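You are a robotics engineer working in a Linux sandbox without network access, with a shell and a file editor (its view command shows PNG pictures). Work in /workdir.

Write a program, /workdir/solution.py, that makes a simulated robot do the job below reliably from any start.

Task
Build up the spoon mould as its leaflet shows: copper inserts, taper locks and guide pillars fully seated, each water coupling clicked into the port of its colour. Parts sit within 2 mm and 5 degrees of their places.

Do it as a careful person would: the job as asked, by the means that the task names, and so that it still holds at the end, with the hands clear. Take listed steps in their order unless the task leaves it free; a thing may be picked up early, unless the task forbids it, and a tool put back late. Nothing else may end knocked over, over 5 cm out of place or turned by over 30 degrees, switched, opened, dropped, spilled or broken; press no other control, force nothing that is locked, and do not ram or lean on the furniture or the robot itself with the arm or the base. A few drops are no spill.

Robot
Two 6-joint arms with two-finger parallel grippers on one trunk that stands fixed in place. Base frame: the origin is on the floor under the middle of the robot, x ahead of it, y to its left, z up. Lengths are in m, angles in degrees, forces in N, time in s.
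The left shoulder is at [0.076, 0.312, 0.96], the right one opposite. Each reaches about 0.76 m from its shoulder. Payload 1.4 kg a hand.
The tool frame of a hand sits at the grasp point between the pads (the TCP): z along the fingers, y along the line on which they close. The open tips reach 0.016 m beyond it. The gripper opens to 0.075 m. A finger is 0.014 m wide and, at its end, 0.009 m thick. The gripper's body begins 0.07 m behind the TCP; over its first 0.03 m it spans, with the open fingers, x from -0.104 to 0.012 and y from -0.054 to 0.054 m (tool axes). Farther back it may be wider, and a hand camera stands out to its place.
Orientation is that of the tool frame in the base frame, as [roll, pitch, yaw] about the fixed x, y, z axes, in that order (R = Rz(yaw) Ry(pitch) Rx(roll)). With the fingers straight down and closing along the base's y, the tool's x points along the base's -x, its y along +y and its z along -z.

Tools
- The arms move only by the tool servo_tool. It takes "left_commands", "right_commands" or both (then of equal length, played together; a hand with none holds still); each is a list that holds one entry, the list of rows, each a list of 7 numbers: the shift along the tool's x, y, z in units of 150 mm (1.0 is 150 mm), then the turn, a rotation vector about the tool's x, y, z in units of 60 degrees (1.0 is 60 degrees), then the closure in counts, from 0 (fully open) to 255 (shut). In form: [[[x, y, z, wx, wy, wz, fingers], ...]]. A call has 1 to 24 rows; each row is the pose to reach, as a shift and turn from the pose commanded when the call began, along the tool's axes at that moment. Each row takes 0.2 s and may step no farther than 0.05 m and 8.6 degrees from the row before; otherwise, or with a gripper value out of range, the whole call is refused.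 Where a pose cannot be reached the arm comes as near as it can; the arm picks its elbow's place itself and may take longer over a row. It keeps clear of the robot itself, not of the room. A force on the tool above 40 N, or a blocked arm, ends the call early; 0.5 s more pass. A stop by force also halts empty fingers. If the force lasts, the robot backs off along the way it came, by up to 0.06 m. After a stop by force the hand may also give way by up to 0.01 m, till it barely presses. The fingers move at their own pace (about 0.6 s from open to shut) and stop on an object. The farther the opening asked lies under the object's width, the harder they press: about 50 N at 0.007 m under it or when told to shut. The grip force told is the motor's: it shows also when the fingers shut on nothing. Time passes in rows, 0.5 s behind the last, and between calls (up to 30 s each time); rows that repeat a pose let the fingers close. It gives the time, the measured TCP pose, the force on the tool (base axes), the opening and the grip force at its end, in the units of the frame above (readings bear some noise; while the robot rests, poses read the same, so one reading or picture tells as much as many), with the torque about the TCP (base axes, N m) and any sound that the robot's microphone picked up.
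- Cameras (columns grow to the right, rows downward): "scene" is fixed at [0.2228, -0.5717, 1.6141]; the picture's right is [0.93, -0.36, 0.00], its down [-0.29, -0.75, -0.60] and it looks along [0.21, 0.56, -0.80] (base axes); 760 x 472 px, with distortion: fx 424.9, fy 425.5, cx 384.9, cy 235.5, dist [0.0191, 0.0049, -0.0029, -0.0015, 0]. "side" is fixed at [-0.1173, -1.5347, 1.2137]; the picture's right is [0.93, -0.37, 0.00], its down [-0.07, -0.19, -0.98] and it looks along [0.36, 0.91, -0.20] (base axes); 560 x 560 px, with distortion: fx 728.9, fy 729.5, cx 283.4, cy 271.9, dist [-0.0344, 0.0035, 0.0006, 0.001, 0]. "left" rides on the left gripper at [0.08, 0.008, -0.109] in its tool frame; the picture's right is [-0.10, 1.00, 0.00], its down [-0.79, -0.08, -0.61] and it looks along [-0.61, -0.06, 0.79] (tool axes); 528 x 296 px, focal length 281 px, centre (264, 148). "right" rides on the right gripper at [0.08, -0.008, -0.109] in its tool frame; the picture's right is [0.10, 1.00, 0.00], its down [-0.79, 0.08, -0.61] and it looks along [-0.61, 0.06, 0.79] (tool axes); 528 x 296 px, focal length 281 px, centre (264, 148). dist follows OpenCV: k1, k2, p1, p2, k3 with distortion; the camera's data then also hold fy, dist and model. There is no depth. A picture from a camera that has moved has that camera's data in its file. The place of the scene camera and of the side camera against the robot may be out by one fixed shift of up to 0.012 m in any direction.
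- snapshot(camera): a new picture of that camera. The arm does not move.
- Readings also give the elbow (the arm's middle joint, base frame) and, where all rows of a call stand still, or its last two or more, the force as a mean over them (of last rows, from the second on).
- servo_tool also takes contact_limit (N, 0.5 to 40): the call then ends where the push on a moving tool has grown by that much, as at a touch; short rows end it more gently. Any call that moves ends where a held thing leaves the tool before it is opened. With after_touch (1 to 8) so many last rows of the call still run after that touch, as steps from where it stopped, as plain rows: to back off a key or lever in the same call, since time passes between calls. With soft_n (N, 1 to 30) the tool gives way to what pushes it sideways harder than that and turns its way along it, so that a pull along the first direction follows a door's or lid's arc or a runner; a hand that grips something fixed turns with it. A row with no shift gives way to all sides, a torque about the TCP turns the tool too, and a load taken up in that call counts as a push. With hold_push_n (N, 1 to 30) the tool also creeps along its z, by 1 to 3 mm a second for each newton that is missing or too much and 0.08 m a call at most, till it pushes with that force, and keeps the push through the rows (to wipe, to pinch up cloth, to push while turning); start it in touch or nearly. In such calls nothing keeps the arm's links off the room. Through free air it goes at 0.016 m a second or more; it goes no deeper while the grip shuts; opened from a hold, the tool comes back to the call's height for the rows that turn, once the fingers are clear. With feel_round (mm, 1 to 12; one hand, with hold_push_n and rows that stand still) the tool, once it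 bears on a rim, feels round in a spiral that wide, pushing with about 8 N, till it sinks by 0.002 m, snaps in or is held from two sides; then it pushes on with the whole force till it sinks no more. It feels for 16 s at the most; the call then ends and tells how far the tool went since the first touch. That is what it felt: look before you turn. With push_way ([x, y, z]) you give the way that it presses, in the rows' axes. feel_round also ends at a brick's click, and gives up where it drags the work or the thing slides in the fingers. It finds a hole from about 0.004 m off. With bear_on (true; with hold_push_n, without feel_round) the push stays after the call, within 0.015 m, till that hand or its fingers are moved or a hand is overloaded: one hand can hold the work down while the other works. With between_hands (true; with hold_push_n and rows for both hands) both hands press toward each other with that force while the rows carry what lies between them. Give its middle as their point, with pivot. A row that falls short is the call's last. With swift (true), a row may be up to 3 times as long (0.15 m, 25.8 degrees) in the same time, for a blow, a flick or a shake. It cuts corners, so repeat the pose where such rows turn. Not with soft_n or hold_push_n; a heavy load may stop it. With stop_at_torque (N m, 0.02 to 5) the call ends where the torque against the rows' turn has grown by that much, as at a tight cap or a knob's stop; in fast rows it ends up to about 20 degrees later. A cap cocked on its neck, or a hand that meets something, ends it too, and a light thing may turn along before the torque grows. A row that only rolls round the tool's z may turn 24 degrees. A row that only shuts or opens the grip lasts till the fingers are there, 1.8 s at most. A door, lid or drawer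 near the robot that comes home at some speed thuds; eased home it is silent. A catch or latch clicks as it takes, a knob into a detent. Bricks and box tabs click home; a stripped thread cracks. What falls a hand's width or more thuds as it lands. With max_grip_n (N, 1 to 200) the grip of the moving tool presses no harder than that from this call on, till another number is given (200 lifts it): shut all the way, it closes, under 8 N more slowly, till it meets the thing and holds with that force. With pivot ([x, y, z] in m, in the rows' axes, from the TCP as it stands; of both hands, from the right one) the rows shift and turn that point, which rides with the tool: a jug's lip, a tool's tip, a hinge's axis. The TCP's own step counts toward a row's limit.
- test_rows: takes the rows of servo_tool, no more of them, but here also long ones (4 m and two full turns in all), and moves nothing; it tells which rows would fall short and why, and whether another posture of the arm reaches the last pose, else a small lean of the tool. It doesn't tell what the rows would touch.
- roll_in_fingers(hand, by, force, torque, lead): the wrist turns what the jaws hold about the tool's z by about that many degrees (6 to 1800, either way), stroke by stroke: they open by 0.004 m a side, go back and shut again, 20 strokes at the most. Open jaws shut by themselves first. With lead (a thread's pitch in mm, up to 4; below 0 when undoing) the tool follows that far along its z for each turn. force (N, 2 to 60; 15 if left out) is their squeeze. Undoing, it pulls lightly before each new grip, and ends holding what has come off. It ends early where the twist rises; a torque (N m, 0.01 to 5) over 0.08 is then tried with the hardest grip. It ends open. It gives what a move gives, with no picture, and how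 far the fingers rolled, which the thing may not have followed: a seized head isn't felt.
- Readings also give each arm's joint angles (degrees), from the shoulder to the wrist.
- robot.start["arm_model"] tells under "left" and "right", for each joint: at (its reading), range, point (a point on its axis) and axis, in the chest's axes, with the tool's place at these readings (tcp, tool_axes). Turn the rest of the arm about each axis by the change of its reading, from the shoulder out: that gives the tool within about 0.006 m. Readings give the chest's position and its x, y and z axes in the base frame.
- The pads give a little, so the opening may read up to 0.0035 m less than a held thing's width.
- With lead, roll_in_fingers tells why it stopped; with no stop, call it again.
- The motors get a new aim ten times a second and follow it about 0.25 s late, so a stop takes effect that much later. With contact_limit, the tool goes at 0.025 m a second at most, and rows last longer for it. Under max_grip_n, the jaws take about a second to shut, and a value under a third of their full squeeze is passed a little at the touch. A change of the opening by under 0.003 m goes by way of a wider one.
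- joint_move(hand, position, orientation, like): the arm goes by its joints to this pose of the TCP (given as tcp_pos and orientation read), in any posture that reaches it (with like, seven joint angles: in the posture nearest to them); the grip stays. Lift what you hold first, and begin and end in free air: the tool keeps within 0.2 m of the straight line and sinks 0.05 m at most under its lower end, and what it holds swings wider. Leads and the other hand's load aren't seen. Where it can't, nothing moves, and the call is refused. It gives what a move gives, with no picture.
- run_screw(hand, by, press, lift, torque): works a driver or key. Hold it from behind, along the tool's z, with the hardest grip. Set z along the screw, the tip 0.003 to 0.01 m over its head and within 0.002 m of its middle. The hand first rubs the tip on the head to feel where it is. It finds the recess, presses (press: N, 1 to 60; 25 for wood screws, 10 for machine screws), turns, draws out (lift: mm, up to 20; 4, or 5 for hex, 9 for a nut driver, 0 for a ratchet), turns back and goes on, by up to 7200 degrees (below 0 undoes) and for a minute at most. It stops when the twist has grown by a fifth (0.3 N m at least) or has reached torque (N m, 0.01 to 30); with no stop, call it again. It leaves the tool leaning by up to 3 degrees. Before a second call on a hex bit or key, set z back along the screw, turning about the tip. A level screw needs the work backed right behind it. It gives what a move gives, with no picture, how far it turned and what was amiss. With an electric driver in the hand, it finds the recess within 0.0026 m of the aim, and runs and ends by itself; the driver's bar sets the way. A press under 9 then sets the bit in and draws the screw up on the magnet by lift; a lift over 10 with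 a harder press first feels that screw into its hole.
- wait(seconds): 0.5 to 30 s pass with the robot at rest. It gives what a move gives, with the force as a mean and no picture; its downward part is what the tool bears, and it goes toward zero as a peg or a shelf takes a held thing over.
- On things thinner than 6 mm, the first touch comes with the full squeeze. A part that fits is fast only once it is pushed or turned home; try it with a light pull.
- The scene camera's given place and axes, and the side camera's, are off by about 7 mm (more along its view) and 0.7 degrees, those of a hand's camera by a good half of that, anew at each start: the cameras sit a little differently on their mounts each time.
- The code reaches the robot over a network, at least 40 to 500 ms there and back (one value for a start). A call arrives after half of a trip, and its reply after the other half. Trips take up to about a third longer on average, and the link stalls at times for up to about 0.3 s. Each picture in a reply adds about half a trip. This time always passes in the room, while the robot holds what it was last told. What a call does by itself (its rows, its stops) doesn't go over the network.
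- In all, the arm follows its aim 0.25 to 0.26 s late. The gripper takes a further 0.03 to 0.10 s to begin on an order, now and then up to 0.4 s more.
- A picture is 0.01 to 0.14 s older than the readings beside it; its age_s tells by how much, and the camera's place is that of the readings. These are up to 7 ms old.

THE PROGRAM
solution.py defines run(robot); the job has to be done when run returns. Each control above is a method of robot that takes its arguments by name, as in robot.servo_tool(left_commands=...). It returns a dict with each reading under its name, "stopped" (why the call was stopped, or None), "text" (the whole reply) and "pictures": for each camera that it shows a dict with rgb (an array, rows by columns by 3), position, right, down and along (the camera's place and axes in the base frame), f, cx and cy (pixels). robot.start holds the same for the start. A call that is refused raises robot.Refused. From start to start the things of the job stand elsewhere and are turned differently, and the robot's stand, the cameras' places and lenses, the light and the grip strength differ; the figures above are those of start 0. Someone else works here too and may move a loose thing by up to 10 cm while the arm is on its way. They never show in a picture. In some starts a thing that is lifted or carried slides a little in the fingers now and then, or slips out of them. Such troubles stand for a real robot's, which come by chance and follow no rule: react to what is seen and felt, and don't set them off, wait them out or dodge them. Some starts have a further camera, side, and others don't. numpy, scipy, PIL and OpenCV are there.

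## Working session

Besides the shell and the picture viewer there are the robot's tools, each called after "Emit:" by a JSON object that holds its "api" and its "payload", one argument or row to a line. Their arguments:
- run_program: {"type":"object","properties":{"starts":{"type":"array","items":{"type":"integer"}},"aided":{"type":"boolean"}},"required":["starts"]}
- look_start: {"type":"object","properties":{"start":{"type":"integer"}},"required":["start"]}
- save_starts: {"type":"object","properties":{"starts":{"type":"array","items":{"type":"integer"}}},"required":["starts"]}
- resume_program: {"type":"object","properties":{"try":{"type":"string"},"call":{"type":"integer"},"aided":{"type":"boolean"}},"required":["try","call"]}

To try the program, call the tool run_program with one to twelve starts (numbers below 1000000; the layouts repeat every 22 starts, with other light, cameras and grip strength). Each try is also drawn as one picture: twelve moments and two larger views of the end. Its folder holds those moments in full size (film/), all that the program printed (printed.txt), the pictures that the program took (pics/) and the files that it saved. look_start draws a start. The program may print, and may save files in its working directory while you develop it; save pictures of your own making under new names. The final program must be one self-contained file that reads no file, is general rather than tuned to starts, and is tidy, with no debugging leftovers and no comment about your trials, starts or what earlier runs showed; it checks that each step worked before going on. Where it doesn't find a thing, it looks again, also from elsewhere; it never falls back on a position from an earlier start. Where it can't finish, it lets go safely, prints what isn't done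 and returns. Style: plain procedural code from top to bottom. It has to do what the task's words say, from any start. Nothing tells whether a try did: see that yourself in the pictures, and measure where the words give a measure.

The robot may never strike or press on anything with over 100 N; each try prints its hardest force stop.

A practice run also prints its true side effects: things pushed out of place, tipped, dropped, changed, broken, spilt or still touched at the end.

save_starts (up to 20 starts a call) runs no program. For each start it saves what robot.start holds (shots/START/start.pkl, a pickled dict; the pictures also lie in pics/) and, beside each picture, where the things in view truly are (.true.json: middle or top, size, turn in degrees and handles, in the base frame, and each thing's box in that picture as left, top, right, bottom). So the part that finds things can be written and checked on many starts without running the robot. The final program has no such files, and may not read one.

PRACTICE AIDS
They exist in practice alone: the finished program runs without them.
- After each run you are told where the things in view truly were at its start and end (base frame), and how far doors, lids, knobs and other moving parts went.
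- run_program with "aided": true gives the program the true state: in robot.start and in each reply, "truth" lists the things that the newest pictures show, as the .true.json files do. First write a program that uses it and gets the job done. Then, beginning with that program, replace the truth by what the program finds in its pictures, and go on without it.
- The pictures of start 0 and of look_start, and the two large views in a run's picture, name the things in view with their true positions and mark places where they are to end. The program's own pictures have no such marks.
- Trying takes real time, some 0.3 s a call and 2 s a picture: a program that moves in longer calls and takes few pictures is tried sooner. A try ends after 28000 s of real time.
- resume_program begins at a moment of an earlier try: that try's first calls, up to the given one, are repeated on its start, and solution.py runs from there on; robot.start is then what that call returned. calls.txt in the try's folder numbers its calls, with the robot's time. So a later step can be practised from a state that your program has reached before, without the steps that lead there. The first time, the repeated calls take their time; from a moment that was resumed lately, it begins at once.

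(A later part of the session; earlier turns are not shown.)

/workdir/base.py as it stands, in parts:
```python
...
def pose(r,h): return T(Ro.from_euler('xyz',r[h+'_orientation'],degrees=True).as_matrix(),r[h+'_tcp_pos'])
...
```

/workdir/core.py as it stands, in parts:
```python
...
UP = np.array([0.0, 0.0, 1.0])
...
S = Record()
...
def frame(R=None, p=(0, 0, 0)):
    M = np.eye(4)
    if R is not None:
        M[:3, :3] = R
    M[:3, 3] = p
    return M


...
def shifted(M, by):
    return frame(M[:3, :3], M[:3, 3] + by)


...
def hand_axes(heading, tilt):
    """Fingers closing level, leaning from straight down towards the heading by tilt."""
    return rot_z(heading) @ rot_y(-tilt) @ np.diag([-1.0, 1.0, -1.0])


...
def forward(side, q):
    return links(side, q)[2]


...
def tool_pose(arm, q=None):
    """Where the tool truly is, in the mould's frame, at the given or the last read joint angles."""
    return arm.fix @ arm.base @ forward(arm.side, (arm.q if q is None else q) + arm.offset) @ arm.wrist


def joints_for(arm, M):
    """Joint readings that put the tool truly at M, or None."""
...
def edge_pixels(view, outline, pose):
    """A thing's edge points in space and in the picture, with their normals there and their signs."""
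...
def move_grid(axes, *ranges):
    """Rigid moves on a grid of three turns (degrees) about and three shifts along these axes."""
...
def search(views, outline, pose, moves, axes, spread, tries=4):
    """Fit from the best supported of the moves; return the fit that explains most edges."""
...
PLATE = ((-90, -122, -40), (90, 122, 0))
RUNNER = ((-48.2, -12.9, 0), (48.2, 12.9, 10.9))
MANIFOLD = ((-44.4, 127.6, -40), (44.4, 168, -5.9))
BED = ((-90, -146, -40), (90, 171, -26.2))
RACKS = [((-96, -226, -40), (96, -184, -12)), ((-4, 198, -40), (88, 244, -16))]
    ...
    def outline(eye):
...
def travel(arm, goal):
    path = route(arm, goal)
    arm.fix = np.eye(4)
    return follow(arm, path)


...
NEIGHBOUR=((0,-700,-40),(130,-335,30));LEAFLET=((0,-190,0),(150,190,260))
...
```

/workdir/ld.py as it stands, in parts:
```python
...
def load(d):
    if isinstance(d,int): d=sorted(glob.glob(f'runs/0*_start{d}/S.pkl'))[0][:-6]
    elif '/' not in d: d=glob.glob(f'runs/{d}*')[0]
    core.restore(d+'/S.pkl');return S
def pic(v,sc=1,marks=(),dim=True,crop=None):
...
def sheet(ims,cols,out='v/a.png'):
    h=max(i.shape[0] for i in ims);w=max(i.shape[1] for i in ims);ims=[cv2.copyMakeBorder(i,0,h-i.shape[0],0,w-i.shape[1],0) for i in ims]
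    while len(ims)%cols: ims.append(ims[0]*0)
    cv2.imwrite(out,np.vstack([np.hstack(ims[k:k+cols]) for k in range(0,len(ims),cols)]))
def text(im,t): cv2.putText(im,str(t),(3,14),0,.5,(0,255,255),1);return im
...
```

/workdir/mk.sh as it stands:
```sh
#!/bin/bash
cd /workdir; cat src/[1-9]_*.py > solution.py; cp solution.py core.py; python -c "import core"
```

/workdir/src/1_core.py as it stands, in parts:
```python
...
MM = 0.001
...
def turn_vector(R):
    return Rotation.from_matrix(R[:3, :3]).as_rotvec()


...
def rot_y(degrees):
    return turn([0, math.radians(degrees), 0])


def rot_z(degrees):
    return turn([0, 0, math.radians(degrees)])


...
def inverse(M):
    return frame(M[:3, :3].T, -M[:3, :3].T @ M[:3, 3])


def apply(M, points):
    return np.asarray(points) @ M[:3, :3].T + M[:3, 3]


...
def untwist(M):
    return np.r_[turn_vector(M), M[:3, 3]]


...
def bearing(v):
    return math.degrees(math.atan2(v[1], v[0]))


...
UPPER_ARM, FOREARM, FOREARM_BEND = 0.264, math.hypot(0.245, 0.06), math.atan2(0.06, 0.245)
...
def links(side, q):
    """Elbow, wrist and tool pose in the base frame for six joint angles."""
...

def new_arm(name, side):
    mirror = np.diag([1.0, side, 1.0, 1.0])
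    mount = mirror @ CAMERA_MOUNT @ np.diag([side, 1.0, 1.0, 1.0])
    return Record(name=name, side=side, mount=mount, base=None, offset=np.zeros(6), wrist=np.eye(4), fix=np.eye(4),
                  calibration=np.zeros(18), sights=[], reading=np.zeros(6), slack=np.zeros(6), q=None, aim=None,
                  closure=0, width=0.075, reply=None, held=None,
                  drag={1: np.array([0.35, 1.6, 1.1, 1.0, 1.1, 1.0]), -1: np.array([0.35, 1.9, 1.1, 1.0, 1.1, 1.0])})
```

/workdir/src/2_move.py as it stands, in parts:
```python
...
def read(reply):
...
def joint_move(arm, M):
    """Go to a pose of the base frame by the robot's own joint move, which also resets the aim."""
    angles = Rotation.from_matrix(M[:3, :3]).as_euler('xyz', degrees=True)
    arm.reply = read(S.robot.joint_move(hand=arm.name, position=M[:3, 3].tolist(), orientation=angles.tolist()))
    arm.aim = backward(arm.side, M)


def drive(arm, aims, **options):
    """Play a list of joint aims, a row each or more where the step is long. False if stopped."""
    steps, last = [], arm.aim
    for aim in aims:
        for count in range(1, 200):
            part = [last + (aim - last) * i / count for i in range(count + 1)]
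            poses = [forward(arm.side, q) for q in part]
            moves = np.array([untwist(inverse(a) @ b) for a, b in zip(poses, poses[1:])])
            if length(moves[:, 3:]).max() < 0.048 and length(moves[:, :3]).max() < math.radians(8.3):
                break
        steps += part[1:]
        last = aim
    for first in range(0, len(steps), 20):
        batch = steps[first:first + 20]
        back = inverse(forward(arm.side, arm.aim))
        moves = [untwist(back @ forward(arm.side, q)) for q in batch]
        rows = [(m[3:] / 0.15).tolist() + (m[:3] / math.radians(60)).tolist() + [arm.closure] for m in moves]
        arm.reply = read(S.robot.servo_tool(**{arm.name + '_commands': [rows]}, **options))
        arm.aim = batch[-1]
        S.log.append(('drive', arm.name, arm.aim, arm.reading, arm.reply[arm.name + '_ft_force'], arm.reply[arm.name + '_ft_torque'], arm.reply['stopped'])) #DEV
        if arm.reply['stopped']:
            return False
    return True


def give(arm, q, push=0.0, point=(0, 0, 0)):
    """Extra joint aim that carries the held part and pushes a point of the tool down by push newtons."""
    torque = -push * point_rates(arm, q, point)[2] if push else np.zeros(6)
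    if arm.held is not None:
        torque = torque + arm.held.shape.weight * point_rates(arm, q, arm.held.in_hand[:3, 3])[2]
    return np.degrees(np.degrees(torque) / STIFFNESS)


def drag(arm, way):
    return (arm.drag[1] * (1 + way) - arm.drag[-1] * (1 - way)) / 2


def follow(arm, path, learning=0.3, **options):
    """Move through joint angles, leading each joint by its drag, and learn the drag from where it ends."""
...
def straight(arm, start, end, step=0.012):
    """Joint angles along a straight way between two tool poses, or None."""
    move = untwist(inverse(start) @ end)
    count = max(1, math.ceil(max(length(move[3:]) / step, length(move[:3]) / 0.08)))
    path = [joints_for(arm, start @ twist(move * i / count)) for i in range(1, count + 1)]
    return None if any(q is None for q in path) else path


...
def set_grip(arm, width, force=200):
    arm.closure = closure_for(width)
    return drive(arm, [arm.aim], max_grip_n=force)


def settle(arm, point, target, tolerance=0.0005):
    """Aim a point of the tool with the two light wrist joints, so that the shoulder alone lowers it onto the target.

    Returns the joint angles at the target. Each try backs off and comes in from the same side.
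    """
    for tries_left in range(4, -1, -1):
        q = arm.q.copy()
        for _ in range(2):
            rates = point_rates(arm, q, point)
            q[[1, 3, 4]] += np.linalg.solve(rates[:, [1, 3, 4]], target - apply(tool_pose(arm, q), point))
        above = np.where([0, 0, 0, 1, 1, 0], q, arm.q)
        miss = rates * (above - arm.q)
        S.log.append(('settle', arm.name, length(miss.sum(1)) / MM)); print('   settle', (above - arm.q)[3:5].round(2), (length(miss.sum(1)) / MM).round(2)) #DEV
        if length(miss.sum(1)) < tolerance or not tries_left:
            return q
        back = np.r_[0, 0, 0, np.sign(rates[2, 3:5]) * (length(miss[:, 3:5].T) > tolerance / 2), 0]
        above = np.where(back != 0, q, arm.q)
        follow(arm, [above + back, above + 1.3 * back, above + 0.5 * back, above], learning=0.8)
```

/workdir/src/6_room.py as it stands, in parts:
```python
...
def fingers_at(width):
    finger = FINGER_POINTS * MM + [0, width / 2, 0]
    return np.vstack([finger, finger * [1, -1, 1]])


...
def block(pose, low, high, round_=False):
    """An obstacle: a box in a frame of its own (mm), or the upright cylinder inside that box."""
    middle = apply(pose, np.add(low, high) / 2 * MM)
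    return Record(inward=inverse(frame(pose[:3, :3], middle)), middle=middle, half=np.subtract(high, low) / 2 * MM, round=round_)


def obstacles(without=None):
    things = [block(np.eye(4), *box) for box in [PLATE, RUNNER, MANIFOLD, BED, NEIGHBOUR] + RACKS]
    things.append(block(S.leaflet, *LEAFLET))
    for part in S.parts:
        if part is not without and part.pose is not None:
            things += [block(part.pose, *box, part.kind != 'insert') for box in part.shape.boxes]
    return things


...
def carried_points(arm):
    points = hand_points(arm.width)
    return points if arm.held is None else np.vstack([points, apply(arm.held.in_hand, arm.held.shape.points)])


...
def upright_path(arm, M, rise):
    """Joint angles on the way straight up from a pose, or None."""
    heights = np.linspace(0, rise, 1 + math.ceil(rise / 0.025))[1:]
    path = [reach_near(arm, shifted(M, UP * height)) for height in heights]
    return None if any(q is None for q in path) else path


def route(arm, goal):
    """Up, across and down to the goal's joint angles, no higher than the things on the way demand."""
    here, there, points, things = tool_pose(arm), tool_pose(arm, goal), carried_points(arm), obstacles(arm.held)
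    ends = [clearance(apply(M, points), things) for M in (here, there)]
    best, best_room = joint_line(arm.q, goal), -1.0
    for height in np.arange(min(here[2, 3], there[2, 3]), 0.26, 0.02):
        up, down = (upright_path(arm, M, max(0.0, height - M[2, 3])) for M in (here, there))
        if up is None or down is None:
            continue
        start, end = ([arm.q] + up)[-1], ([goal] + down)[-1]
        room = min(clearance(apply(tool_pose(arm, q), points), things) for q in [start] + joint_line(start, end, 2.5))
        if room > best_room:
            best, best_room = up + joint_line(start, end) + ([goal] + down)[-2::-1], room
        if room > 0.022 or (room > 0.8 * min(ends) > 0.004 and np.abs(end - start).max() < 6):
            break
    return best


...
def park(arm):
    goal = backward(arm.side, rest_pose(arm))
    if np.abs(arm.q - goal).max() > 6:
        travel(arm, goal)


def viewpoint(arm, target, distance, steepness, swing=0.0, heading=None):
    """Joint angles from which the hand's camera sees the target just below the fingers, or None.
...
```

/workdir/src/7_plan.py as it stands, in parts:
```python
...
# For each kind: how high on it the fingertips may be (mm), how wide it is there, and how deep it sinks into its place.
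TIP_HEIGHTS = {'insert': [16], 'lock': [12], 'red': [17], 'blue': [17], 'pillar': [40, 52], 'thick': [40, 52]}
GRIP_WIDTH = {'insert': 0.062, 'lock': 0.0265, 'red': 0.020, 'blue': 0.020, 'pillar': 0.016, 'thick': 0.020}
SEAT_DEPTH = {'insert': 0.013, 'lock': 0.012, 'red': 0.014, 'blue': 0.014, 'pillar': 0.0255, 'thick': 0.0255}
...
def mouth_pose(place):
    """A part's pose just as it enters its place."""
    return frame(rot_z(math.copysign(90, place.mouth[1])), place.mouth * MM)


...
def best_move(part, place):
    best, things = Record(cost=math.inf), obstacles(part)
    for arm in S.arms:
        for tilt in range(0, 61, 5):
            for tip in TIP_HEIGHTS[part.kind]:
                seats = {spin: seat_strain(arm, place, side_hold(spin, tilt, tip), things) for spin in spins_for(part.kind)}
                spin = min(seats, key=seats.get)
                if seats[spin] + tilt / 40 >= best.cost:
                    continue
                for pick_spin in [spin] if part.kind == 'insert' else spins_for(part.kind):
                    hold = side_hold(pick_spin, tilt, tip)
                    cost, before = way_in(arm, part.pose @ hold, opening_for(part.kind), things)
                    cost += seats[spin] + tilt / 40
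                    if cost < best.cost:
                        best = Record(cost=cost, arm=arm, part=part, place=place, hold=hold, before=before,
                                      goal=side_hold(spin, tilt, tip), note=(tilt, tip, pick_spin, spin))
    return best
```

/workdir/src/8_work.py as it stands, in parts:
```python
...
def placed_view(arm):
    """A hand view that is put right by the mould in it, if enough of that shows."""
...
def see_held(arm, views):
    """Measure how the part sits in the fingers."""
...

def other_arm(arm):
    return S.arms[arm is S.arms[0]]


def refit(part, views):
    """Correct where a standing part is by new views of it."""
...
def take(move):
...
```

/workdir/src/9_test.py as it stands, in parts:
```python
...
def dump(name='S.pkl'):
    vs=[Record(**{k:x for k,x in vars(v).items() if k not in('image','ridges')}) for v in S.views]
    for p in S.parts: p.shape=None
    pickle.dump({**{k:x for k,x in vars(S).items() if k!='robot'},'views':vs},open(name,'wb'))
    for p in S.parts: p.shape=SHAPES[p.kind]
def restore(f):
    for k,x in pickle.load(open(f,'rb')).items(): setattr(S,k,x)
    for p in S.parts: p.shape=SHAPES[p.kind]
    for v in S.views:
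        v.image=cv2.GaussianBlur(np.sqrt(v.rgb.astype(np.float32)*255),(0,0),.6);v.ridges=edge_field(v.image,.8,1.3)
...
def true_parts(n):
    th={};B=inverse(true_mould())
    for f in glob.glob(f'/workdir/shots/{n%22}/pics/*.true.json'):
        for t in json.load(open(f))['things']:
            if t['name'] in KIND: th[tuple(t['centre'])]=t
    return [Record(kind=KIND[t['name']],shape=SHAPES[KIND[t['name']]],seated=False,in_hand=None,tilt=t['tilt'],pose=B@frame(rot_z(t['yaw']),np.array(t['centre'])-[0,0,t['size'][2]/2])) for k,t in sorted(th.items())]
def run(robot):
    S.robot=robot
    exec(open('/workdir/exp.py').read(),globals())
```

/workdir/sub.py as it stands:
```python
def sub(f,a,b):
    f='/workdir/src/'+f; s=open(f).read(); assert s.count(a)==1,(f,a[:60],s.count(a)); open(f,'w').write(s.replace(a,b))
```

```bash
cd /workdir; head -22 runs/013_start0/printed.txt; cat runs/013_start0/calls.txt | tail -36 | tr '\n' ';'; cat > t9.py <<'E'
from ld import *
load(sys.argv[1]);vs=S.views[int(sys.argv[2]):int(sys.argv[3])] if len(sys.argv)>2 else S.views
sheet([text(pic(v,1,[(getattr(v,'marks',[]),(255,0,0))],dim=False),i) for i,v in enumerate(vs)],3)
E
python t9.py 013
```

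```text
insert left (30, 16, -90, -90) 1.8270618416627458
   refit 0.85 91 [ 0.96  0.13 -0.35]
   at grip [-0.06  0.26  0.42  1.29 -1.26 -0.76]
   shut 0.0614 50.2
   hover pos [-3.39  1.57 20.76] rot [ 0.18  0.3  -0.13] F [1.0, 0.1, -0.5] w 0.0614 None 
   placed [True, True] [ 0.09  0.42 -0.09 -2.55  0.87 -3.29]
   held 0.77 130 [ 0.5 -0.7  0.1  0.6  0.1  0.7]
   seen pos [-4.19  1.78 15.72] rot [-0.21 -0.22 -0.58] F [1.0, 0.1, -0.5] w 0.0614 None 
   low pos [ 0.14  0.78 17.32] rot [-0.16 -0.21  0.33] F [-12.7, 7.3, -5.4] w 0.0614 None 
   settle [-1.28 -0.27] 6.26
   settle [-0.22  0.14] 1.14
   settle [ 0.15 -0.1 ] 0.81
   settle [ 0.51 -0.14] 2.52
   settle [ 0.14 -0.07] 0.7
   settled pos [ 6.16 -2.59 20.25] rot [-0.89 -1.44  0.21] F [2.3, -1.4, -4.0] w 0.0614 None 
   down pos [-0.27  0.43 -3.74] rot [0.06 0.71 0.22] F [-3.7, 0.7, -0.6] w 0.0614 None 
   push0 pos [ 0.57  0.75 -3.92] rot [0.08 0.24 0.09] F [14.2, -7.2, -2.2] w 0.0614 None 
time_s: 90.0
left_tcp_pos: [0.6028, 0.0876, 0.8214]
left_orientation: [176.4, 32.7, 175.5]
left_ft_force: [14.2, -7.2, -2.2]
left_ft_torque: [-0.12, 0.22, -0.01]
30 57.4 s servo_tool;31 57.5 s snapshot;32 61.4 s servo_tool;33 65.1 s servo_tool;34 65.2 s snapshot;35 67.0 s servo_tool;36 68.5 s servo_tool;37 72.5 s servo_tool;38 77.2 s servo_tool;39 78.0 s servo_tool;40 78.1 s snapshot;41 78.3 s snapshot;42 79.8 s servo_tool;43 81.5 s servo_tool;44 83.3 s servo_tool;45 85.0 s servo_tool;46 86.6 s servo_tool;47 88.4 s servo_tool;48 90.0 s servo_tool;49 91.4 s servo_tool;50 92.8 s servo_tool;51 93.6 s servo_tool;52 95.0 s servo_tool;53 96.1 s servo_tool;54 97.5 s servo_tool;55 97.6 s snapshot;56 102.2 s servo_tool;57 107.8 s servo_tool;58 107.8 s snapshot;59 109.8 s servo_tool;60 110.9 s servo_tool;61 115.9 s servo_tool;62 116.7 s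 servo_tool;63 120.4 s servo_tool;64 120.5 s snapshot;65 120.7 s snapshot;
```

View /workdir/v/a.png

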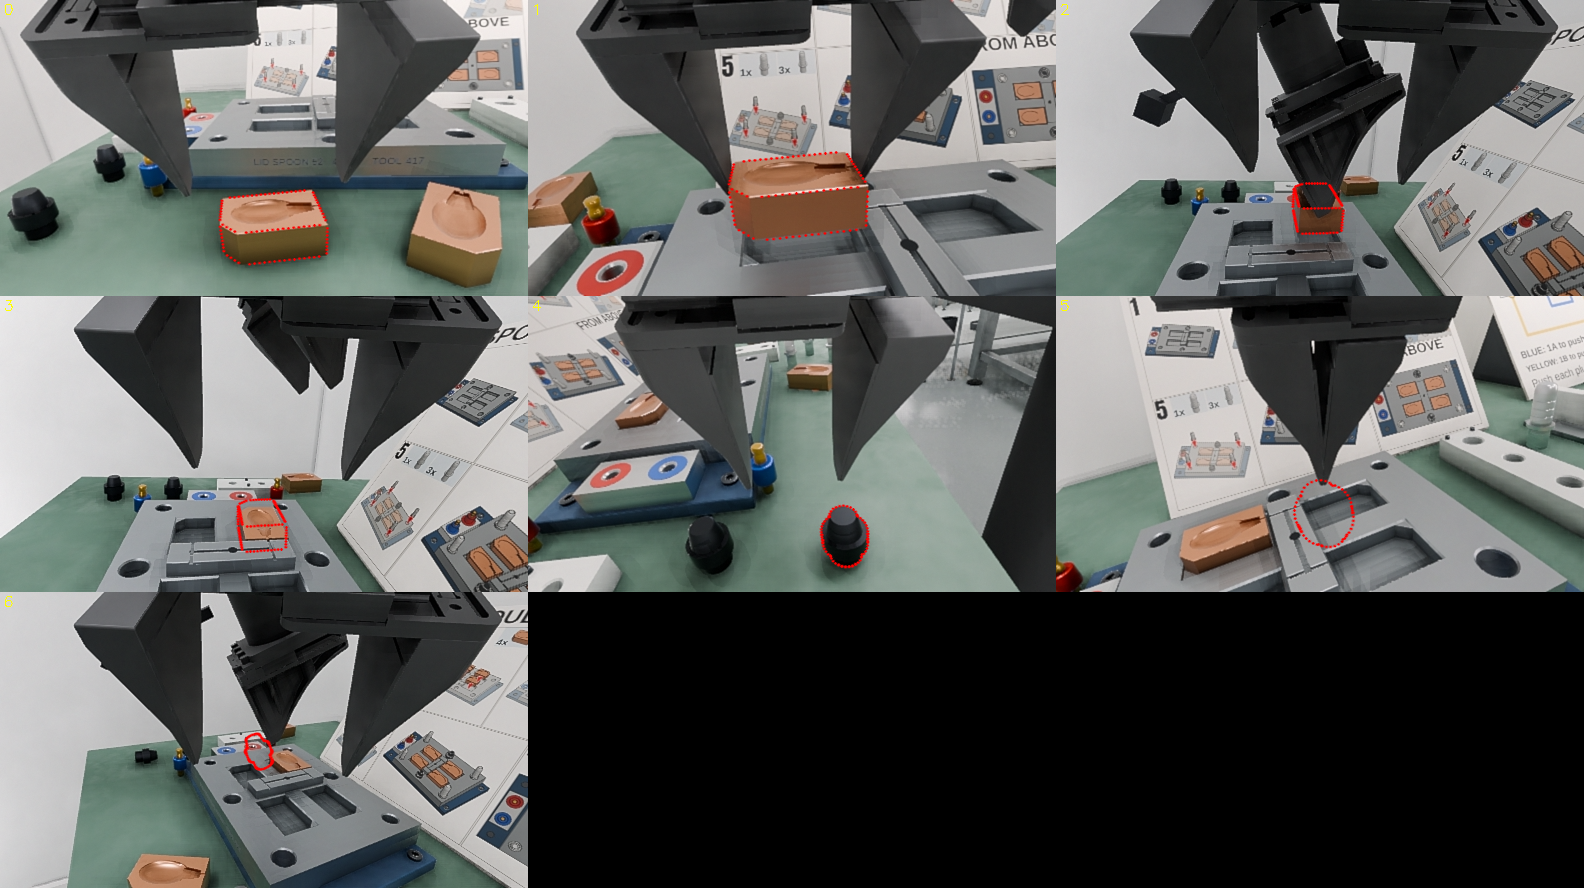

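```bash
cd /workdir; python - <<'E'
from ld import *
load('013')
for l in S.log:
    if l[0]=='drive': print(l[1][0],'aim',l[2],'aim-q',l[2]-l[3],l[4],l[5],l[6])
E
python - <<'E'
import pickle
s=pickle.load(open('/workdir/shots/0/start.pkl','rb'))
for j in s['arm_model']['left']['joints'] if 'joints' in s['arm_model']['left'] else s['arm_model']['left'].items(): print(j)
E
```

```text
l aim [ 39.67  25.29 116.61  15.72 115.45  43.04] aim-q [ 0.3   1.06  0.97 -1.72  1.37  0.79] [0.2, 0.1, 3.7] [0.03, 0.15, -0.12] None
l aim [ 36.34  33.98 112.94   7.34 111.75  38.25] aim-q [-0.4   1.27 -0.74 -1.94 -1.13 -0.89] [-7.1, 3.4, 2.9] [0.14, 0.04, 0.12] None
l aim [ 36.34  33.98 112.94   7.34 111.75  38.25] aim-q [-0.34  1.3  -0.77 -1.72 -1.05 -0.5 ] [-4.1, 1.9, 3.6] [0.22, 0.0, 0.14] None
l aim [ 23.72  57.45  54.    34.56 102.55  15.87] aim-q [-0.17  0.26 -0.75 -3.27 -0.71 -0.49] [1.0, 0.1, -0.5] [0.09, 0.06, 0.11] None
r aim [ 22.82  61.48  37.87  49.34  57.64 -43.75] aim-q [ 0.02  1.85 -2.21 -0.31 -1.3  -1.26] [-13.0, -4.8, -1.9] [-0.16, 0.12, -0.14] None
r aim [ 22.82  61.48  37.87  49.34  57.64 -43.75] aim-q [-0.03  1.61 -1.59 -0.62 -1.05 -1.04] [-13.9, -4.0, -1.3] [-0.13, 0.08, -0.12] None
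l aim [ 24.03  59.33  48.99  38.86 105.59  17.83] aim-q [ 0.01  0.47 -2.28 -0.62  1.65  0.71] [-12.7, 7.3, -5.4] [-0.08, -0.08, -0.11] None
l aim [ 24.03  57.18  50.21  37.41 102.69  17.22] aim-q [ 0.03 -1.59 -1.02 -1.04 -0.62  0.09] [-2.3, 1.1, -5.3] [0.03, -0.13, 0.07] None
l aim [ 24.03  57.18  50.16  37.24 102.8   17.23] aim-q [ 0.02 -1.57 -1.11 -0.84 -0.73  0.16] [-2.2, 1.3, -4.1] [0.05, -0.17, 0.07] None
l aim [ 24.03  57.18  50.16  37.36 102.72  17.17] aim-q [-0.   -1.7  -0.85 -0.54 -0.86  0.06] [1.9, -1.5, -4.2] [0.07, -0.18, 0.06] None
l aim [ 24.03  57.2   49.95  37.81 102.6   17.21] aim-q [-0.   -1.72 -0.97 -0.54 -0.9   0.1 ] [2.3, -1.4, -4.0] [0.01, -0.14, 0.06] None
l aim [ 24.03  62.08  49.9   36.6  104.03  17.18] aim-q [-0.05  0.81 -1.49 -1.31  0.41  0.09] [-3.7, 0.7, -0.6] [-0.01, 0.17, -0.01] None
l aim [ 24.13  57.05  53.21  32.67 105.6   16.07] aim-q [ 0.06 -3.58  0.81 -4.19  1.73 -0.81] [14.2, -7.2, -2.2] [-0.12, 0.22, -0.01] None
l aim [ 24.15  58.64  54.13  34.41 103.76  16.98] aim-q [-0.02 -1.86  1.11 -1.9   0.13  0.04] [10.5, -4.3, -0.4] [-0.13, 0.1, -0.01] None
l aim [ 24.17  61.01  55.52  37.   103.11  17.  ] aim-q [ 0.02  0.52  2.05  1.01 -0.26  0.05] [8.8, -3.6, 4.2] [-0.24, 0.1, -0.07] None
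l aim [ 24.19  64.18  56.4   41.98 103.65  17.03] aim-q [ 0.03  3.87  2.45  6.36  0.23 -0.08] [10.2, -4.0, 6.2] [-0.24, 0.23, -0.07] None
l aim [ 24.04  58.87  52.71  33.89 103.89  17.19] aim-q [ 0.13 -0.29 -2.61 -0.4   0.26  0.15] [10.2, -5.0, -6.0] [0.15, 0.1, 0.04] None
l aim [ 24.04  58.87  52.71  33.89 103.89  17.19] aim-q [ 0.09  2.32 -2.83  4.16  0.21  0.1 ] [0.9, -1.3, -2.3] [0.1, 0.06, -0.02] None
l aim [ 24.06  53.64  45.28  41.49 103.54  17.18] aim-q [ 0.17  4.61 -7.24  8.95 -0.1   0.17] [0.1, 0.1, -4.0] [0.0, -0.15, 0.05] None
r aim [-27.47  -3.74 102.89  81.06  91.2  -26.13] aim-q [-0.35 -0.97  0.77  0.99  1.16  0.89] [4.7, -1.8, 2.9] [0.01, -0.08, 0.09] None
l aim [  4.16  24.13 110.06  40.72  76.17 -86.54] aim-q [-0.24 -0.29 -1.29  8.58  1.73 -1.39] [7.5, -1.0, -2.3] [0.11, -0.05, 0.11] None
l aim [  6.84  34.38 113.04  27.92  79.22 -82.83] aim-q [0.19 3.98 0.36 5.61 4.07 0.05] [-6.1, 1.7, 10.9] [-0.04, 0.45, -0.1] None
l aim [  6.84  34.38 113.04  27.92  79.22 -82.83] aim-q [0.08 1.76 0.41 6.42 3.95 0.04] [-0.3, 1.2, 2.2] [-0.09, 0.04, -0.07] None
l aim [ 34.89  57.85  54.64  48.79 107.32  13.21] aim-q [ 0.13  6.2  -2.04  4.48  0.56  1.69] [-0.4, -0.6, 2.8] [0.04, 0.13, -0.12] None
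l aim [ 34.89  57.85  54.64  48.79 107.32  13.21] aim-q [ 0.14  6.18 -2.14  5.06  0.48  1.4 ] [0.3, 0.6, 3.3] [0.03, 0.18, -0.09] None
r aim [ 27.82  27.04  93.45  26.15  68.49 -29.7 ] aim-q [ 4.86  3.75 -1.74 -6.35 -2.73 -1.06] [-7.1, -2.6, -1.8] [-0.1, 0.08, -0.12] None
('at', [-38.55, 5.16, 0.0, 101.62, 73.81, 90.74, -37.8])
('range', [[-148.0, 173.0], [-88.0, 118.0], [0.0, 0.0], [2.0, 175.0], [-88.0, 88.0], [2.0, 178.0], [-118.0, 118.0]])
('point', [[0.06, 0.3, -0.0409], [0.0757, 0.3124, 0.0], [0.0757, 0.3124, 0.0], [0.0942, 0.3272, 0.2629], [0.2912, 0.4842, 0.2496], [0.3215, 0.5084, 0.1752], [0.29, 0.4839, 0.1403]])
('axis', [[0.0, 0.0, -1.0], [-0.6232, 0.782, 0.0], [0.0, 0.0, 0.0], [-0.6232, 0.782, 0.0], [-0.6232, 0.782, 0.0], [0.782, 0.6232, -0.0105], [0.0163, -0.0036, 0.9999]])
('slides', [False, False, False, False, False, False, False])
('tcp', [0.2439, 0.4838, 0.0101])
('tool_axes', [[-0.9998, -0.0131, 0.0162], [-0.013, 0.9999, 0.0038], [-0.0163, 0.0036, -0.9999]])
```

```bash
cd /workdir; python - <<'E'
from sub import sub
sub('2_move.py',"arm.reply['stopped'])) #DEV\n","arm.reply['stopped'])); said(arm.reply) #DEV\n")
sub('9_test.py',"def run(robot):","""def said(reply):
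    extra=[l for l in reply['text'].split('\\n') if l and not l.startswith(('time_s','left_','right_','chest')) and 'joints allow' not in l]
    if extra: print('   SAID',reply['time_s'],' | '.join(extra)[:300])
def run(robot):""")
E
cat > exp.py <<'E'
restore('/workdir/runs/011_start0/S.pkl');S.robot=S.robot;read(S.robot.start);S.parts=true_parts(0);S.views=[];S.log=[]
L,R=S.arms
def show(n):
    d=(tool_pose(L,L.aim)-tool_pose(L))[:3,3]*1000
    print('  ',n,'z',(tool_pose(L)[:3,3]*1000),'lead',d,'aim-q',L.aim-L.reading,L.reply['left_ft_force'],L.reply['left_ft_torque'])
try:
    M=frame(hand_axes(-25,30),[-.072,.055,.018]);L.closure=255
    travel(L,joints_for(L,shifted(M,UP*.03)));show('above')
    for mode,forces in (('ff',(8,)),('ff',(8,12)),('ff',(8,16,16)),('ff',(10,20,30)),('one',(25,))):
        joint_move(L,forward(1,joints_for(L,shifted(M,UP*.03))))
        follow(L,straight(L,tool_pose(L),M),learning=0);q=L.q.copy();a0=L.aim.copy();show('touch')
        if mode=='ff':
            for f in forces:
                a=a0+give(L,q,f,[0,0,.016]);drive(L,[(a+L.aim)/2,a,a]);show(f'push{f}')
            drive(L,[(a0+L.aim)/2,a0,a0]);show('back')
        else:
            a=a0+give(L,q,forces[0],[0,0,.016]);drive(L,[a0+(a-a0)*k for k in(.3,.6,1,1,1,.5,0,0)]);show('there and back')
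        follow(L,straight(L,tool_pose(L),shifted(M,UP*.03)),learning=0);show('up')
    joint_move(L,forward(1,joints_for(L,shifted(M,UP*.05))))
finally: dump()
E
./mk.sh
```

```text
(no output)
```

Emit:
{"api": "resume_program", "payload": {
  "try": "011_start0",
  "call": 32
}}

```text
start 0: the program ran to its end; ended at 105 s after 31 calls; force stops 0; side effects: none; picture: runs/014_start0/film.png
truly, at the start (base frame, m): cavity insert middle [0.721, 0.311, 0.752], turned 8.0 degrees; cavity insert middle [0.422, 0.098, 0.752], turned 101.0 degrees; cavity insert middle [0.421, -0.011, 0.752], turned 151.0 degrees; cavity insert middle [0.51, -0.257, 0.752], turned 62.0 degrees; guide pillar middle [0.379, -0.101, 0.778], turned -5.0 degrees; guide pillar middle [0.416, -0.16, 0.778], turned -19.0 degrees; guide pillar middle [0.45, -0.098, 0.778], turned -113.0 degrees; thick guide pillar middle [0.633, -0.253, 0.778], turned 47.0 degrees; taper lock middle [0.506, 0.264, 0.757], turned 145.0 degrees; taper lock middle [0.424, 0.268, 0.757], turned 79.0 degrees; blue water coupling middle [0.476, 0.203, 0.763], turned -105.0 degrees; red water coupling middle [0.657, 0.236, 0.763], turned -169.0 degrees; blue hose plug middle [0.396, -0.388, 0.747], turned 180.0 degrees; yellow hose plug middle [0.436, -0.388, 0.747], turned 180.0 degrees; blue hose plug middle [0.476, -0.388, 0.747], turned 180.0 degrees; yellow hose plug middle [0.516, -0.388, 0.747], turned 180.0 degrees
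truly, at the end (base frame, m): cavity insert middle [0.721, 0.311, 0.752], turned 8.0 degrees; cavity insert middle [0.422, 0.098, 0.752], turned 101.0 degrees; cavity insert middle [0.421, -0.011, 0.752], turned 151.0 degrees; cavity insert middle [0.51, -0.257, 0.752], turned 62.0 degrees; guide pillar middle [0.379, -0.101, 0.778], turned -5.0 degrees; guide pillar middle [0.416, -0.16, 0.778], turned -19.0 degrees; guide pillar middle [0.45, -0.098, 0.778], turned -113.0 degrees; thick guide pillar middle [0.633, -0.253, 0.778], turned 47.0 degrees; taper lock middle [0.506, 0.264, 0.757], turned 145.0 degrees; taper lock middle [0.424, 0.268, 0.757], turned 79.0 degrees; blue water coupling middle [0.476, 0.203, 0.763], turned -105.0 degrees; red water coupling middle [0.657, 0.236, 0.763], turned -169.0 degrees; blue hose plug middle [0.396, -0.388, 0.747], turned 180.0 degrees; yellow hose plug middle [0.436, -0.388, 0.747], turned 180.0 degrees; mould leaflet middle [0.807, -0.048, 0.873], turned -94.0 degrees; blue hose plug middle [0.476, -0.388, 0.747], turned 180.0 degrees
-q [-0.1   5.37  3.35  3.49  0.17  0.65] [1.3, -0.1, 18.9] [0.07, 0.27, -0.06]
   back z [-76.41  55.27  16.94] lead [ -0.31   0.52 -13.73] aim-q [-0.02  1.73  0.92 -2.45 -0.07  0.66] [-2.8, 0.8, 8.2] [0.08, 0.06, -0.05]
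   up z [-70.87  54.01  47.14] lead [ 4.72  0.53 18.81] aim-q [-0.12 -1.9  -0.77  1.27 -0.06 -0.77] [0.7, -1.5, -2.8] [-0.06, -0.06, 0.07]
   touch z [-75.08  56.18  19.42] lead [ -1.17   0.6  -16.2 ] aim-q [-0.06  1.79  0.87 -2.54 -0.04 -0.04] [-0.4, 0.8, 7.5] [0.0, 0.23, -0.01]
   push8 z [-76.19  56.45  17.29] lead [-33.18  15.87 -45.79] aim-q [-0.1   4.25  2.38  1.57  0.04 -0.17] [0.3, 0.3, 14.9] [-0.02, 0.24, -0.06]
   push16 z [-78.82  56.31  13.73] lead [-65.85  32.56 -68.44] aim-q [-0.17  6.57  3.85  5.56  0.24 -0.23] [-0.9, 0.0, 22.4] [0.01, 0.26, 0.03]
   push16 z [-78.86  56.22  13.73] lead [-65.8   32.65 -68.44] aim-q [-0.18  6.58  3.87  5.54  0.24 -0.24] [0.3, 0.1, 20.8] [0.06, 0.22, 0.02]
   back z [-77.24  55.83  16.65] lead [  0.98   0.95 -13.44] aim-q [-0.08  1.83  0.76 -2.37 -0.05 -0.06] [-1.6, 0.5, 8.7] [0.03, 0.06, 0.01]
   up z [-72.97  54.61  45.16] lead [ 6.67 -0.36 20.78] aim-q [-0.2  -2.01 -0.91  1.02 -0.12  0.08] [-1.6, 0.7, -4.6] [-0.04, -0.18, 0.0]
   touch z [-74.67  55.78  19.18] lead [ -1.67   0.81 -15.96] aim-q [-0.03  1.78  0.76 -2.22 -0.04 -0.02] [-0.6, 0.5, 6.6] [0.02, 0.2, -0.02]
   push10 z [-75.73  55.67  16.84] lead [-42.59  20.65 -52.5 ] aim-q [-0.12  4.77  2.95  2.61  0.15 -0.11] [-0.1, -0.1, 14.9] [0.01, 0.27, 0.01]
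   push20 z [-80.27  56.55  12.08] lead [-83.16  40.93 -77.82] aim-q [-0.13  7.75  4.64  7.35  0.4  -0.19] [-1.1, 0.2, 24.7] [0.01, 0.19, 0.0]
   push30 z [-84.08  56.04   5.32] lead [-126.15   63.36  -92.09] aim-q [-0.26 10.25  6.64 12.35  0.65 -0.3 ] [1.6, -1.8, 30.7] [-0.07, 0.21, 0.01]
   back z [-77.09  54.92  16.5 ] lead [  0.74   1.67 -13.29] aim-q [-0.05  1.83  0.65 -2.06 -0.04 -0.04] [-2.1, 0.4, 9.8] [0.01, 0.1, 0.04]
   up z [-72.35  54.2   46.79] lead [ 5.72 -0.65 19.15] aim-q [-0.12 -1.8  -0.96  1.15 -0.12  0.06] [-0.2, 0.1, -4.3] [-0.05, -0.1, 0.0]
   touch z [-74.82  55.69  19.43] lead [ -1.57   0.78 -16.22] aim-q [-0.06  1.66  1.15 -2.79 -0.11 -0.05] [0.0, 0.6, 7.2] [0.07, 0.21, -0.02]
   there and back z [-74.8   55.73  19.33] lead [ -1.6    0.74 -16.11] aim-q [-0.02  1.64  1.15 -2.78 -0.14 -0.1 ] [-1.0, 0.9, 9.2] [0.02, 0.13, -0.02]
   up z [-71.39  54.42  47.28] lead [ 4.23 -2.05 18.64] aim-q [-0.06 -1.68 -1.15  1.57 -0.16 -0.58] [1.1, -0.1, -3.4] [-0.12, -0.07, 0.05]
```

```bash
cd /workdir; python - <<'E'
from sub import sub
sub('6_room.py',"""def obstacles(without=None):
    things = [block(np.eye(4), *box) for box in [PLATE, RUNNER, MANIFOLD, BED, NEIGHBOUR] + RACKS]
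""","""def arm_blocks(arm):
    \"\"\"An arm as obstacles, with the berth that the robot itself insists on.\"\"\"
    M, (elbow, wrist, _) = tool_pose(arm), links(arm.side, arm.q)
    along = rot_z(bearing(wrist - elbow)) @ rot_y(-math.degrees(math.asin((wrist - elbow)[2] / FOREARM)))
    return [block(M, (-130, -80, -260), (40, 80, -45)), block(M, (-70, -70, -45), (30, 70, 40)),
            block(M, (40, -45, -150), (125, 45, -75)), block(arm.base @ frame(along, elbow), (-60, -65, -75), (310, 65, 65))]


def obstacles(arm=None, without=None):
    \"\"\"All that an arm has to keep clear of.\"\"\"
    things = [block(np.eye(4), *box) for box in [PLATE, RUNNER, MANIFOLD, BED, NEIGHBOUR] + RACKS]
    things += arm_blocks(other_arm(arm)) if arm else []
""")
sub('6_room.py',"carried_points(arm), obstacles(arm.held)\n    ends","carried_points(arm), obstacles(arm, arm.held)\n    ends")
sub('6_room.py',"carried_points(arm), obstacles(arm.held)\n    changes","carried_points(arm), obstacles(arm, arm.held)\n    changes")
sub('7_plan.py',"obstacles(part)","obstacles(None, part)")
sub('7_plan.py',"'insert': [16]","'insert': [17.5]")
sub('8_work.py',"""def other_arm(arm):
    return S.arms[arm is S.arms[0]]


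""","")
sub('1_core.py',"def new_arm(","""def other_arm(arm):
    return S.arms[arm is S.arms[0]]


def new_arm(""")
sub('2_move.py',"    for tries_left in range(4, -1, -1):\n","    bias = np.zeros(6)\n    for tries_left in range(6, -1, -1):\n")
sub('2_move.py',"""        follow(arm, [above + back, above + 1.3 * back, above + 0.5 * back, above], learning=0.8)
""","""        follow(arm, [above + bias + share * back for share in (1.0, 1.3, 0.6, 0)], learning=0)
        bias += 0.6 * (above - arm.q) * (back != 0)
""")
sub('2_move.py',"tolerance=0.0005","tolerance=0.0006")
s=open('exp.py').read()
E
cat > exp.py <<'E'
restore('/workdir/runs/011_start0/S.pkl');S.robot=S.robot;read(S.robot.start);S.parts=true_parts(0);S.views=[];S.log=[]
L,R=S.arms
def state(arm,name,place):
    P=tool_pose(arm)@arm.held.in_hand
    print('  ',name,'pos',P[:3,3]*1000-place.mouth,'rot',turn_vector(P@inverse(arm.goal))*57.3,'F',arm.reply[arm.name+'_ft_force'],'w',arm.width,arm.reply['stopped'] or '')
def push_to(arm,q,push,point):
    way=np.sign(q-arm.q)*(np.abs(q-arm.q)>.3);a=q+drag(arm,way)+give(arm,q,push,point)
    drive(arm,[arm.aim+(a-arm.aim)*k for k in(.33,.67,1,1)])
def trial(pi,li,pushes=(0,4,10,18)):
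    part,place=S.parts[pi],S.places[li]
    move=best_move(part,place);arm=move.arm;helper=other_arm(arm);print(part.kind,arm.name,move.note,move.cost)
    take(move)
    arm.goal=goal=mouth_pose(place)@move.goal@inverse(move.hold)
    up=.013 if part.kind=='insert' else .006
    travel(arm,joints_for(arm,shifted(goal,UP*(up+.006))@inverse(part.in_hand)));state(arm,'hover',place)
    part.pose=tool_pose(arm)@part.in_hand
    hd=bearing(tool_pose(arm)[:3,2]-tool_pose(arm)[:3,0]);S.caution=.02
    travel(helper,viewpoint(helper,place.mouth*MM+UP*.02,.32,30,heading=hd+arm.side*75))
    vs=[placed_view(arm),placed_view(helper)];print('   placed',[v.placed for v in vs],untwist(arm.fix)*np.repeat([57.3,1000],3))
    ih=part.in_hand;see_held(arm,vs[:1]);part.in_hand=ih;see_held(arm,vs);state(arm,'seen',place)
    follow(arm,straight(arm,tool_pose(arm),shifted(goal,UP*up)@inverse(part.in_hand),.003));state(arm,'low',place)
    tip=part.in_hand[:3,3];q=settle(arm,tip,place.mouth*MM);state(arm,'settled',place)
    d=q[1]-arm.q[1];q0=arm.q.copy()
    follow(arm,[q0+[0,x,0,0,0,0] for x in(.3*d,.6*d,d,d+.4,d+.8)],learning=0);state(arm,'down',place)
    tips=apply(move.hold,fingers_at(0))[:,2].min()-(.011 if part.kind=='insert' else 0)
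    deep=min(SEAT_DEPTH[part.kind],tips)
    path=straight(arm,tool_pose(arm),shifted(goal,-UP*deep)@inverse(part.in_hand),.005);qs=path[-1]
    follow(arm,path,learning=0);state(arm,'in',place);a0=arm.aim
    for push in pushes:
        a=a0+give(arm,qs,push,tip);drive(arm,[(a+arm.aim)/2,a,a]);state(arm,f'push{push}',place)
    part.pose=tool_pose(arm)@part.in_hand;arm.held=None;a=qs;drive(arm,[(a+arm.aim)/2,a]);arm.held=part;state(arm,'relax',place);arm.held=None
    v=placed_view(helper)
    set_grip(arm,GRIP_WIDTH[part.kind]+.008)
    follow(arm,upright_path(arm,tool_pose(arm),.05))
    part.pose=shifted(goal,-UP*SEAT_DEPTH[part.kind]);v=placed_view(helper)
    ol=lambda eye:(lambda e:e[e[:,2]>SEAT_DEPTH[part.kind]/MM+1])(part.shape.outline(eye))
    ax=frame(p=part.pose[:3,3]);f=search([v],ol,part.pose,move_grid(ax,0,0,0,0,0,np.arange(-.004,.02,.001)),ax,[1,1,1,.0005,.0005,.003],3);print('   final',f.share,f.pose[:3,3]*1000-place.mouth);v.marks=edge_pixels(v,ol,f.pose)[1]
    part.pose=f.pose;part.seated=True;place.part=part
    park(helper)
try:
    trial(3,0,());trial(4,5,(5,12));trial(6,7,(4,8,12,16,20,25));park(L);trial(0,9,(5,12))
    park(R)
finally: dump()
E
./mk.sh
```

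```text
(no output)
```

Emit:
{"api": "resume_program", "payload": {
  "try": "011_start0",
  "call": 32
}}

```text
start 0: the program ran to its end; ended at 224 s after 92 calls; force stops 0; side effects: none; picture: runs/015_start0/film.png
truly, at the start (base frame, m): cavity insert middle [0.721, 0.311, 0.752], turned 8.0 degrees; cavity insert middle [0.422, 0.098, 0.752], turned 101.0 degrees; cavity insert middle [0.421, -0.011, 0.752], turned 151.0 degrees; cavity insert middle [0.51, -0.257, 0.752], turned 62.0 degrees; guide pillar middle [0.379, -0.101, 0.778], turned -5.0 degrees; guide pillar middle [0.416, -0.16, 0.778], turned -19.0 degrees; guide pillar middle [0.45, -0.098, 0.778], turned -113.0 degrees; thick guide pillar middle [0.633, -0.253, 0.778], turned 47.0 degrees; taper lock middle [0.506, 0.264, 0.757], turned 145.0 degrees; taper lock middle [0.424, 0.268, 0.757], turned 79.0 degrees; blue water coupling middle [0.476, 0.203, 0.763], turned -105.0 degrees; red water coupling middle [0.657, 0.236, 0.763], turned -169.0 degrees; blue hose plug middle [0.396, -0.388, 0.747], turned 180.0 degrees; yellow hose plug middle [0.436, -0.388, 0.747], turned 180.0 degrees; blue hose plug middle [0.476, -0.388, 0.747], turned 180.0 degrees; yellow hose plug middle [0.516, -0.388, 0.747], turned 180.0 degrees
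truly, at the end (base frame, m): cavity insert middle [0.721, 0.311, 0.752], turned 8.0 degrees; cavity insert middle [0.606, 0.097, 0.779], turned 90.0 degrees; cavity insert middle [0.421, -0.011, 0.752], turned 151.0 degrees; cavity insert middle [0.51, -0.257, 0.752], turned 62.0 degrees; guide pillar middle [0.641, -0.052, 0.792], turned 45.0 degrees; guide pillar middle [0.416, -0.16, 0.778], turned -19.0 degrees; guide pillar middle [0.45, -0.098, 0.778], turned -113.0 degrees; thick guide pillar middle [0.633, -0.253, 0.778], turned 47.0 degrees; taper lock middle [0.506, 0.264, 0.757], turned 145.0 degrees; taper lock middle [0.503, 0.05, 0.786], turned 152.0 degrees; blue water coupling middle [0.551, 0.198, 0.783], turned 164.0 degrees; red water coupling middle [0.657, 0.236, 0.763], turned -169.0 degrees; blue hose plug middle [0.396, -0.388, 0.747], turned 180.0 degrees; yellow hose plug middle [0.436, -0.388, 0.747], turned 180.0 degrees; blue hose plug middle [0.476, -0.388, 0.747], turned 180.0 degrees; yellow hose plug middle [0.516, -0.388, 0.747], turned 180.0 degrees
 0.77 88 [-0.2 -2.4  0.1  1.3 -0.1  1.3]
   seen pos [-3.94  1.32  8.38] rot [-1.89  0.07  0.15] F [0.3, 0.0, 2.3] w 0.0183 
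   low pos [-0.53  1.63  7.88] rot [-0.03  0.23  0.18] F [-10.7, 2.5, -0.2] w 0.0183 
   settle [-0.84 -0.45] 4.34
   settle [0.15 0.05] 0.76
   settle [-0.09  0.05] 0.45
   settled pos [ 3.06 -0.76  9.34] rot [-0.64 -0.44  0.09] F [-0.8, 0.5, -2.2] w 0.0183 
   down pos [-1.23 -0.04 -2.03] rot [-0.45  0.9   0.14] F [-9.1, 0.5, 0.9] w 0.0183 
   in pos [-0.24 -1.17 -8.49] rot [-0.58  0.39  0.  ] F [4.6, -0.4, 6.5] w 0.0183 
   push4 pos [ -0.66  -1.08 -10.68] rot [-0.58  0.39 -0.  ] F [4.8, 0.3, 9.4] w 0.0183 
   SAID 162.5 heard: snap
   push8 pos [ -1.18  -1.09 -16.03] rot [-0.55  0.21 -0.03] F [2.2, 0.4, 10.8] w 0.0183 
   push12 pos [ -1.53  -1.03 -17.03] rot [-0.54  0.32  0.01] F [3.1, -0.3, 15.8] w 0.0183 
   push16 pos [ -2.3   -1.19 -18.71] rot [-0.49  0.52 -0.04] F [1.0, 0.6, 18.5] w 0.0183 
   push20 pos [ -2.58  -1.32 -19.33] rot [-0.48  0.59 -0.07] F [-0.2, 0.3, 22.6] w 0.0183 
   push25 pos [ -5.51  -1.44 -22.18] rot [-0.39  1.08 -0.15] F [-0.7, 0.7, 26.2] w 0.0183 
   relax pos [ -2.16  -2.09 -15.91] rot [-0.53  0.26 -0.14] F [-4.4, 1.4, 1.7] w 0.0183 
   final 0.84126985 [  0.22  -0.11 -15.05]
pillar right (45, 40, -30, 105) 1.1910070680119662
   refit 0.9 111 [ 2.22 -1.25 -0.57]
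   at grip [ 0.08  0.19 -0.42  0.37  0.09 -0.61]
   shut 0.0149 50.1
   hover pos [-1.31 -5.32 11.92] rot [-0.3   0.29 -0.19] F [2.6, 1.1, 1.2] w 0.0149 
   placed [True, True] [-0.18  0.28 -0.2  -0.52 -1.88 -2.06]
   held 0.88 78 [-0.3  1.1  0.3 -1.2  0.1  0.9]
   held 0.85 146 [-0.1  0.1  0.1 -0.1  0.2 -1.6]
   seen pos [-2.04 -6.67 11.19] rot [-0.18  0.35 -0.32] F [2.6, 1.1, 1.2] w 0.0149 
   low pos [ 5.99 -2.46 15.96] rot [ 0.52 -1.04 -0.48] F [-9.0, -4.8, 0.6] w 0.0149 
   settle [ 0.04 -1.35] 4.9
   settle [ 0.26 -0.23] 1.57
   settle [0.63 0.19] 3.3
   settle [-0.01  0.15] 0.55
   settled pos [ 3.86  2.54 16.07] rot [ 1.39 -0.56  0.73] F [-1.7, -0.6, -1.7] w 0.0149 
   down pos [-0.89  0.13 -1.75] rot [0.73 0.99 0.61] F [-7.1, -3.1, 1.5] w 0.0149 
   in pos [ 1.66 -0.64 -3.63] rot [ 0.15 -0.08 -0.02] F [0.7, 1.1, 12.2] w 0.0149 
   push5 pos [ -0.41  -1.23 -27.25] rot [-0.1   0.06 -0.04] F [-0.4, 0.3, 5.8] w 0.0149 
   push12 pos [ -1.54  -1.83 -30.91] rot [-0.26  0.38 -0.02] F [-1.6, 0.8, 12.7] w 0.0149 
   relax pos [ -0.64  -1.34 -28.02] rot [-0.1   0.13 -0.09] F [-3.9, -2.5, 0.0] w 0.0149 
   final 0.8789152 [  0.12  -0.   -25.78]
```

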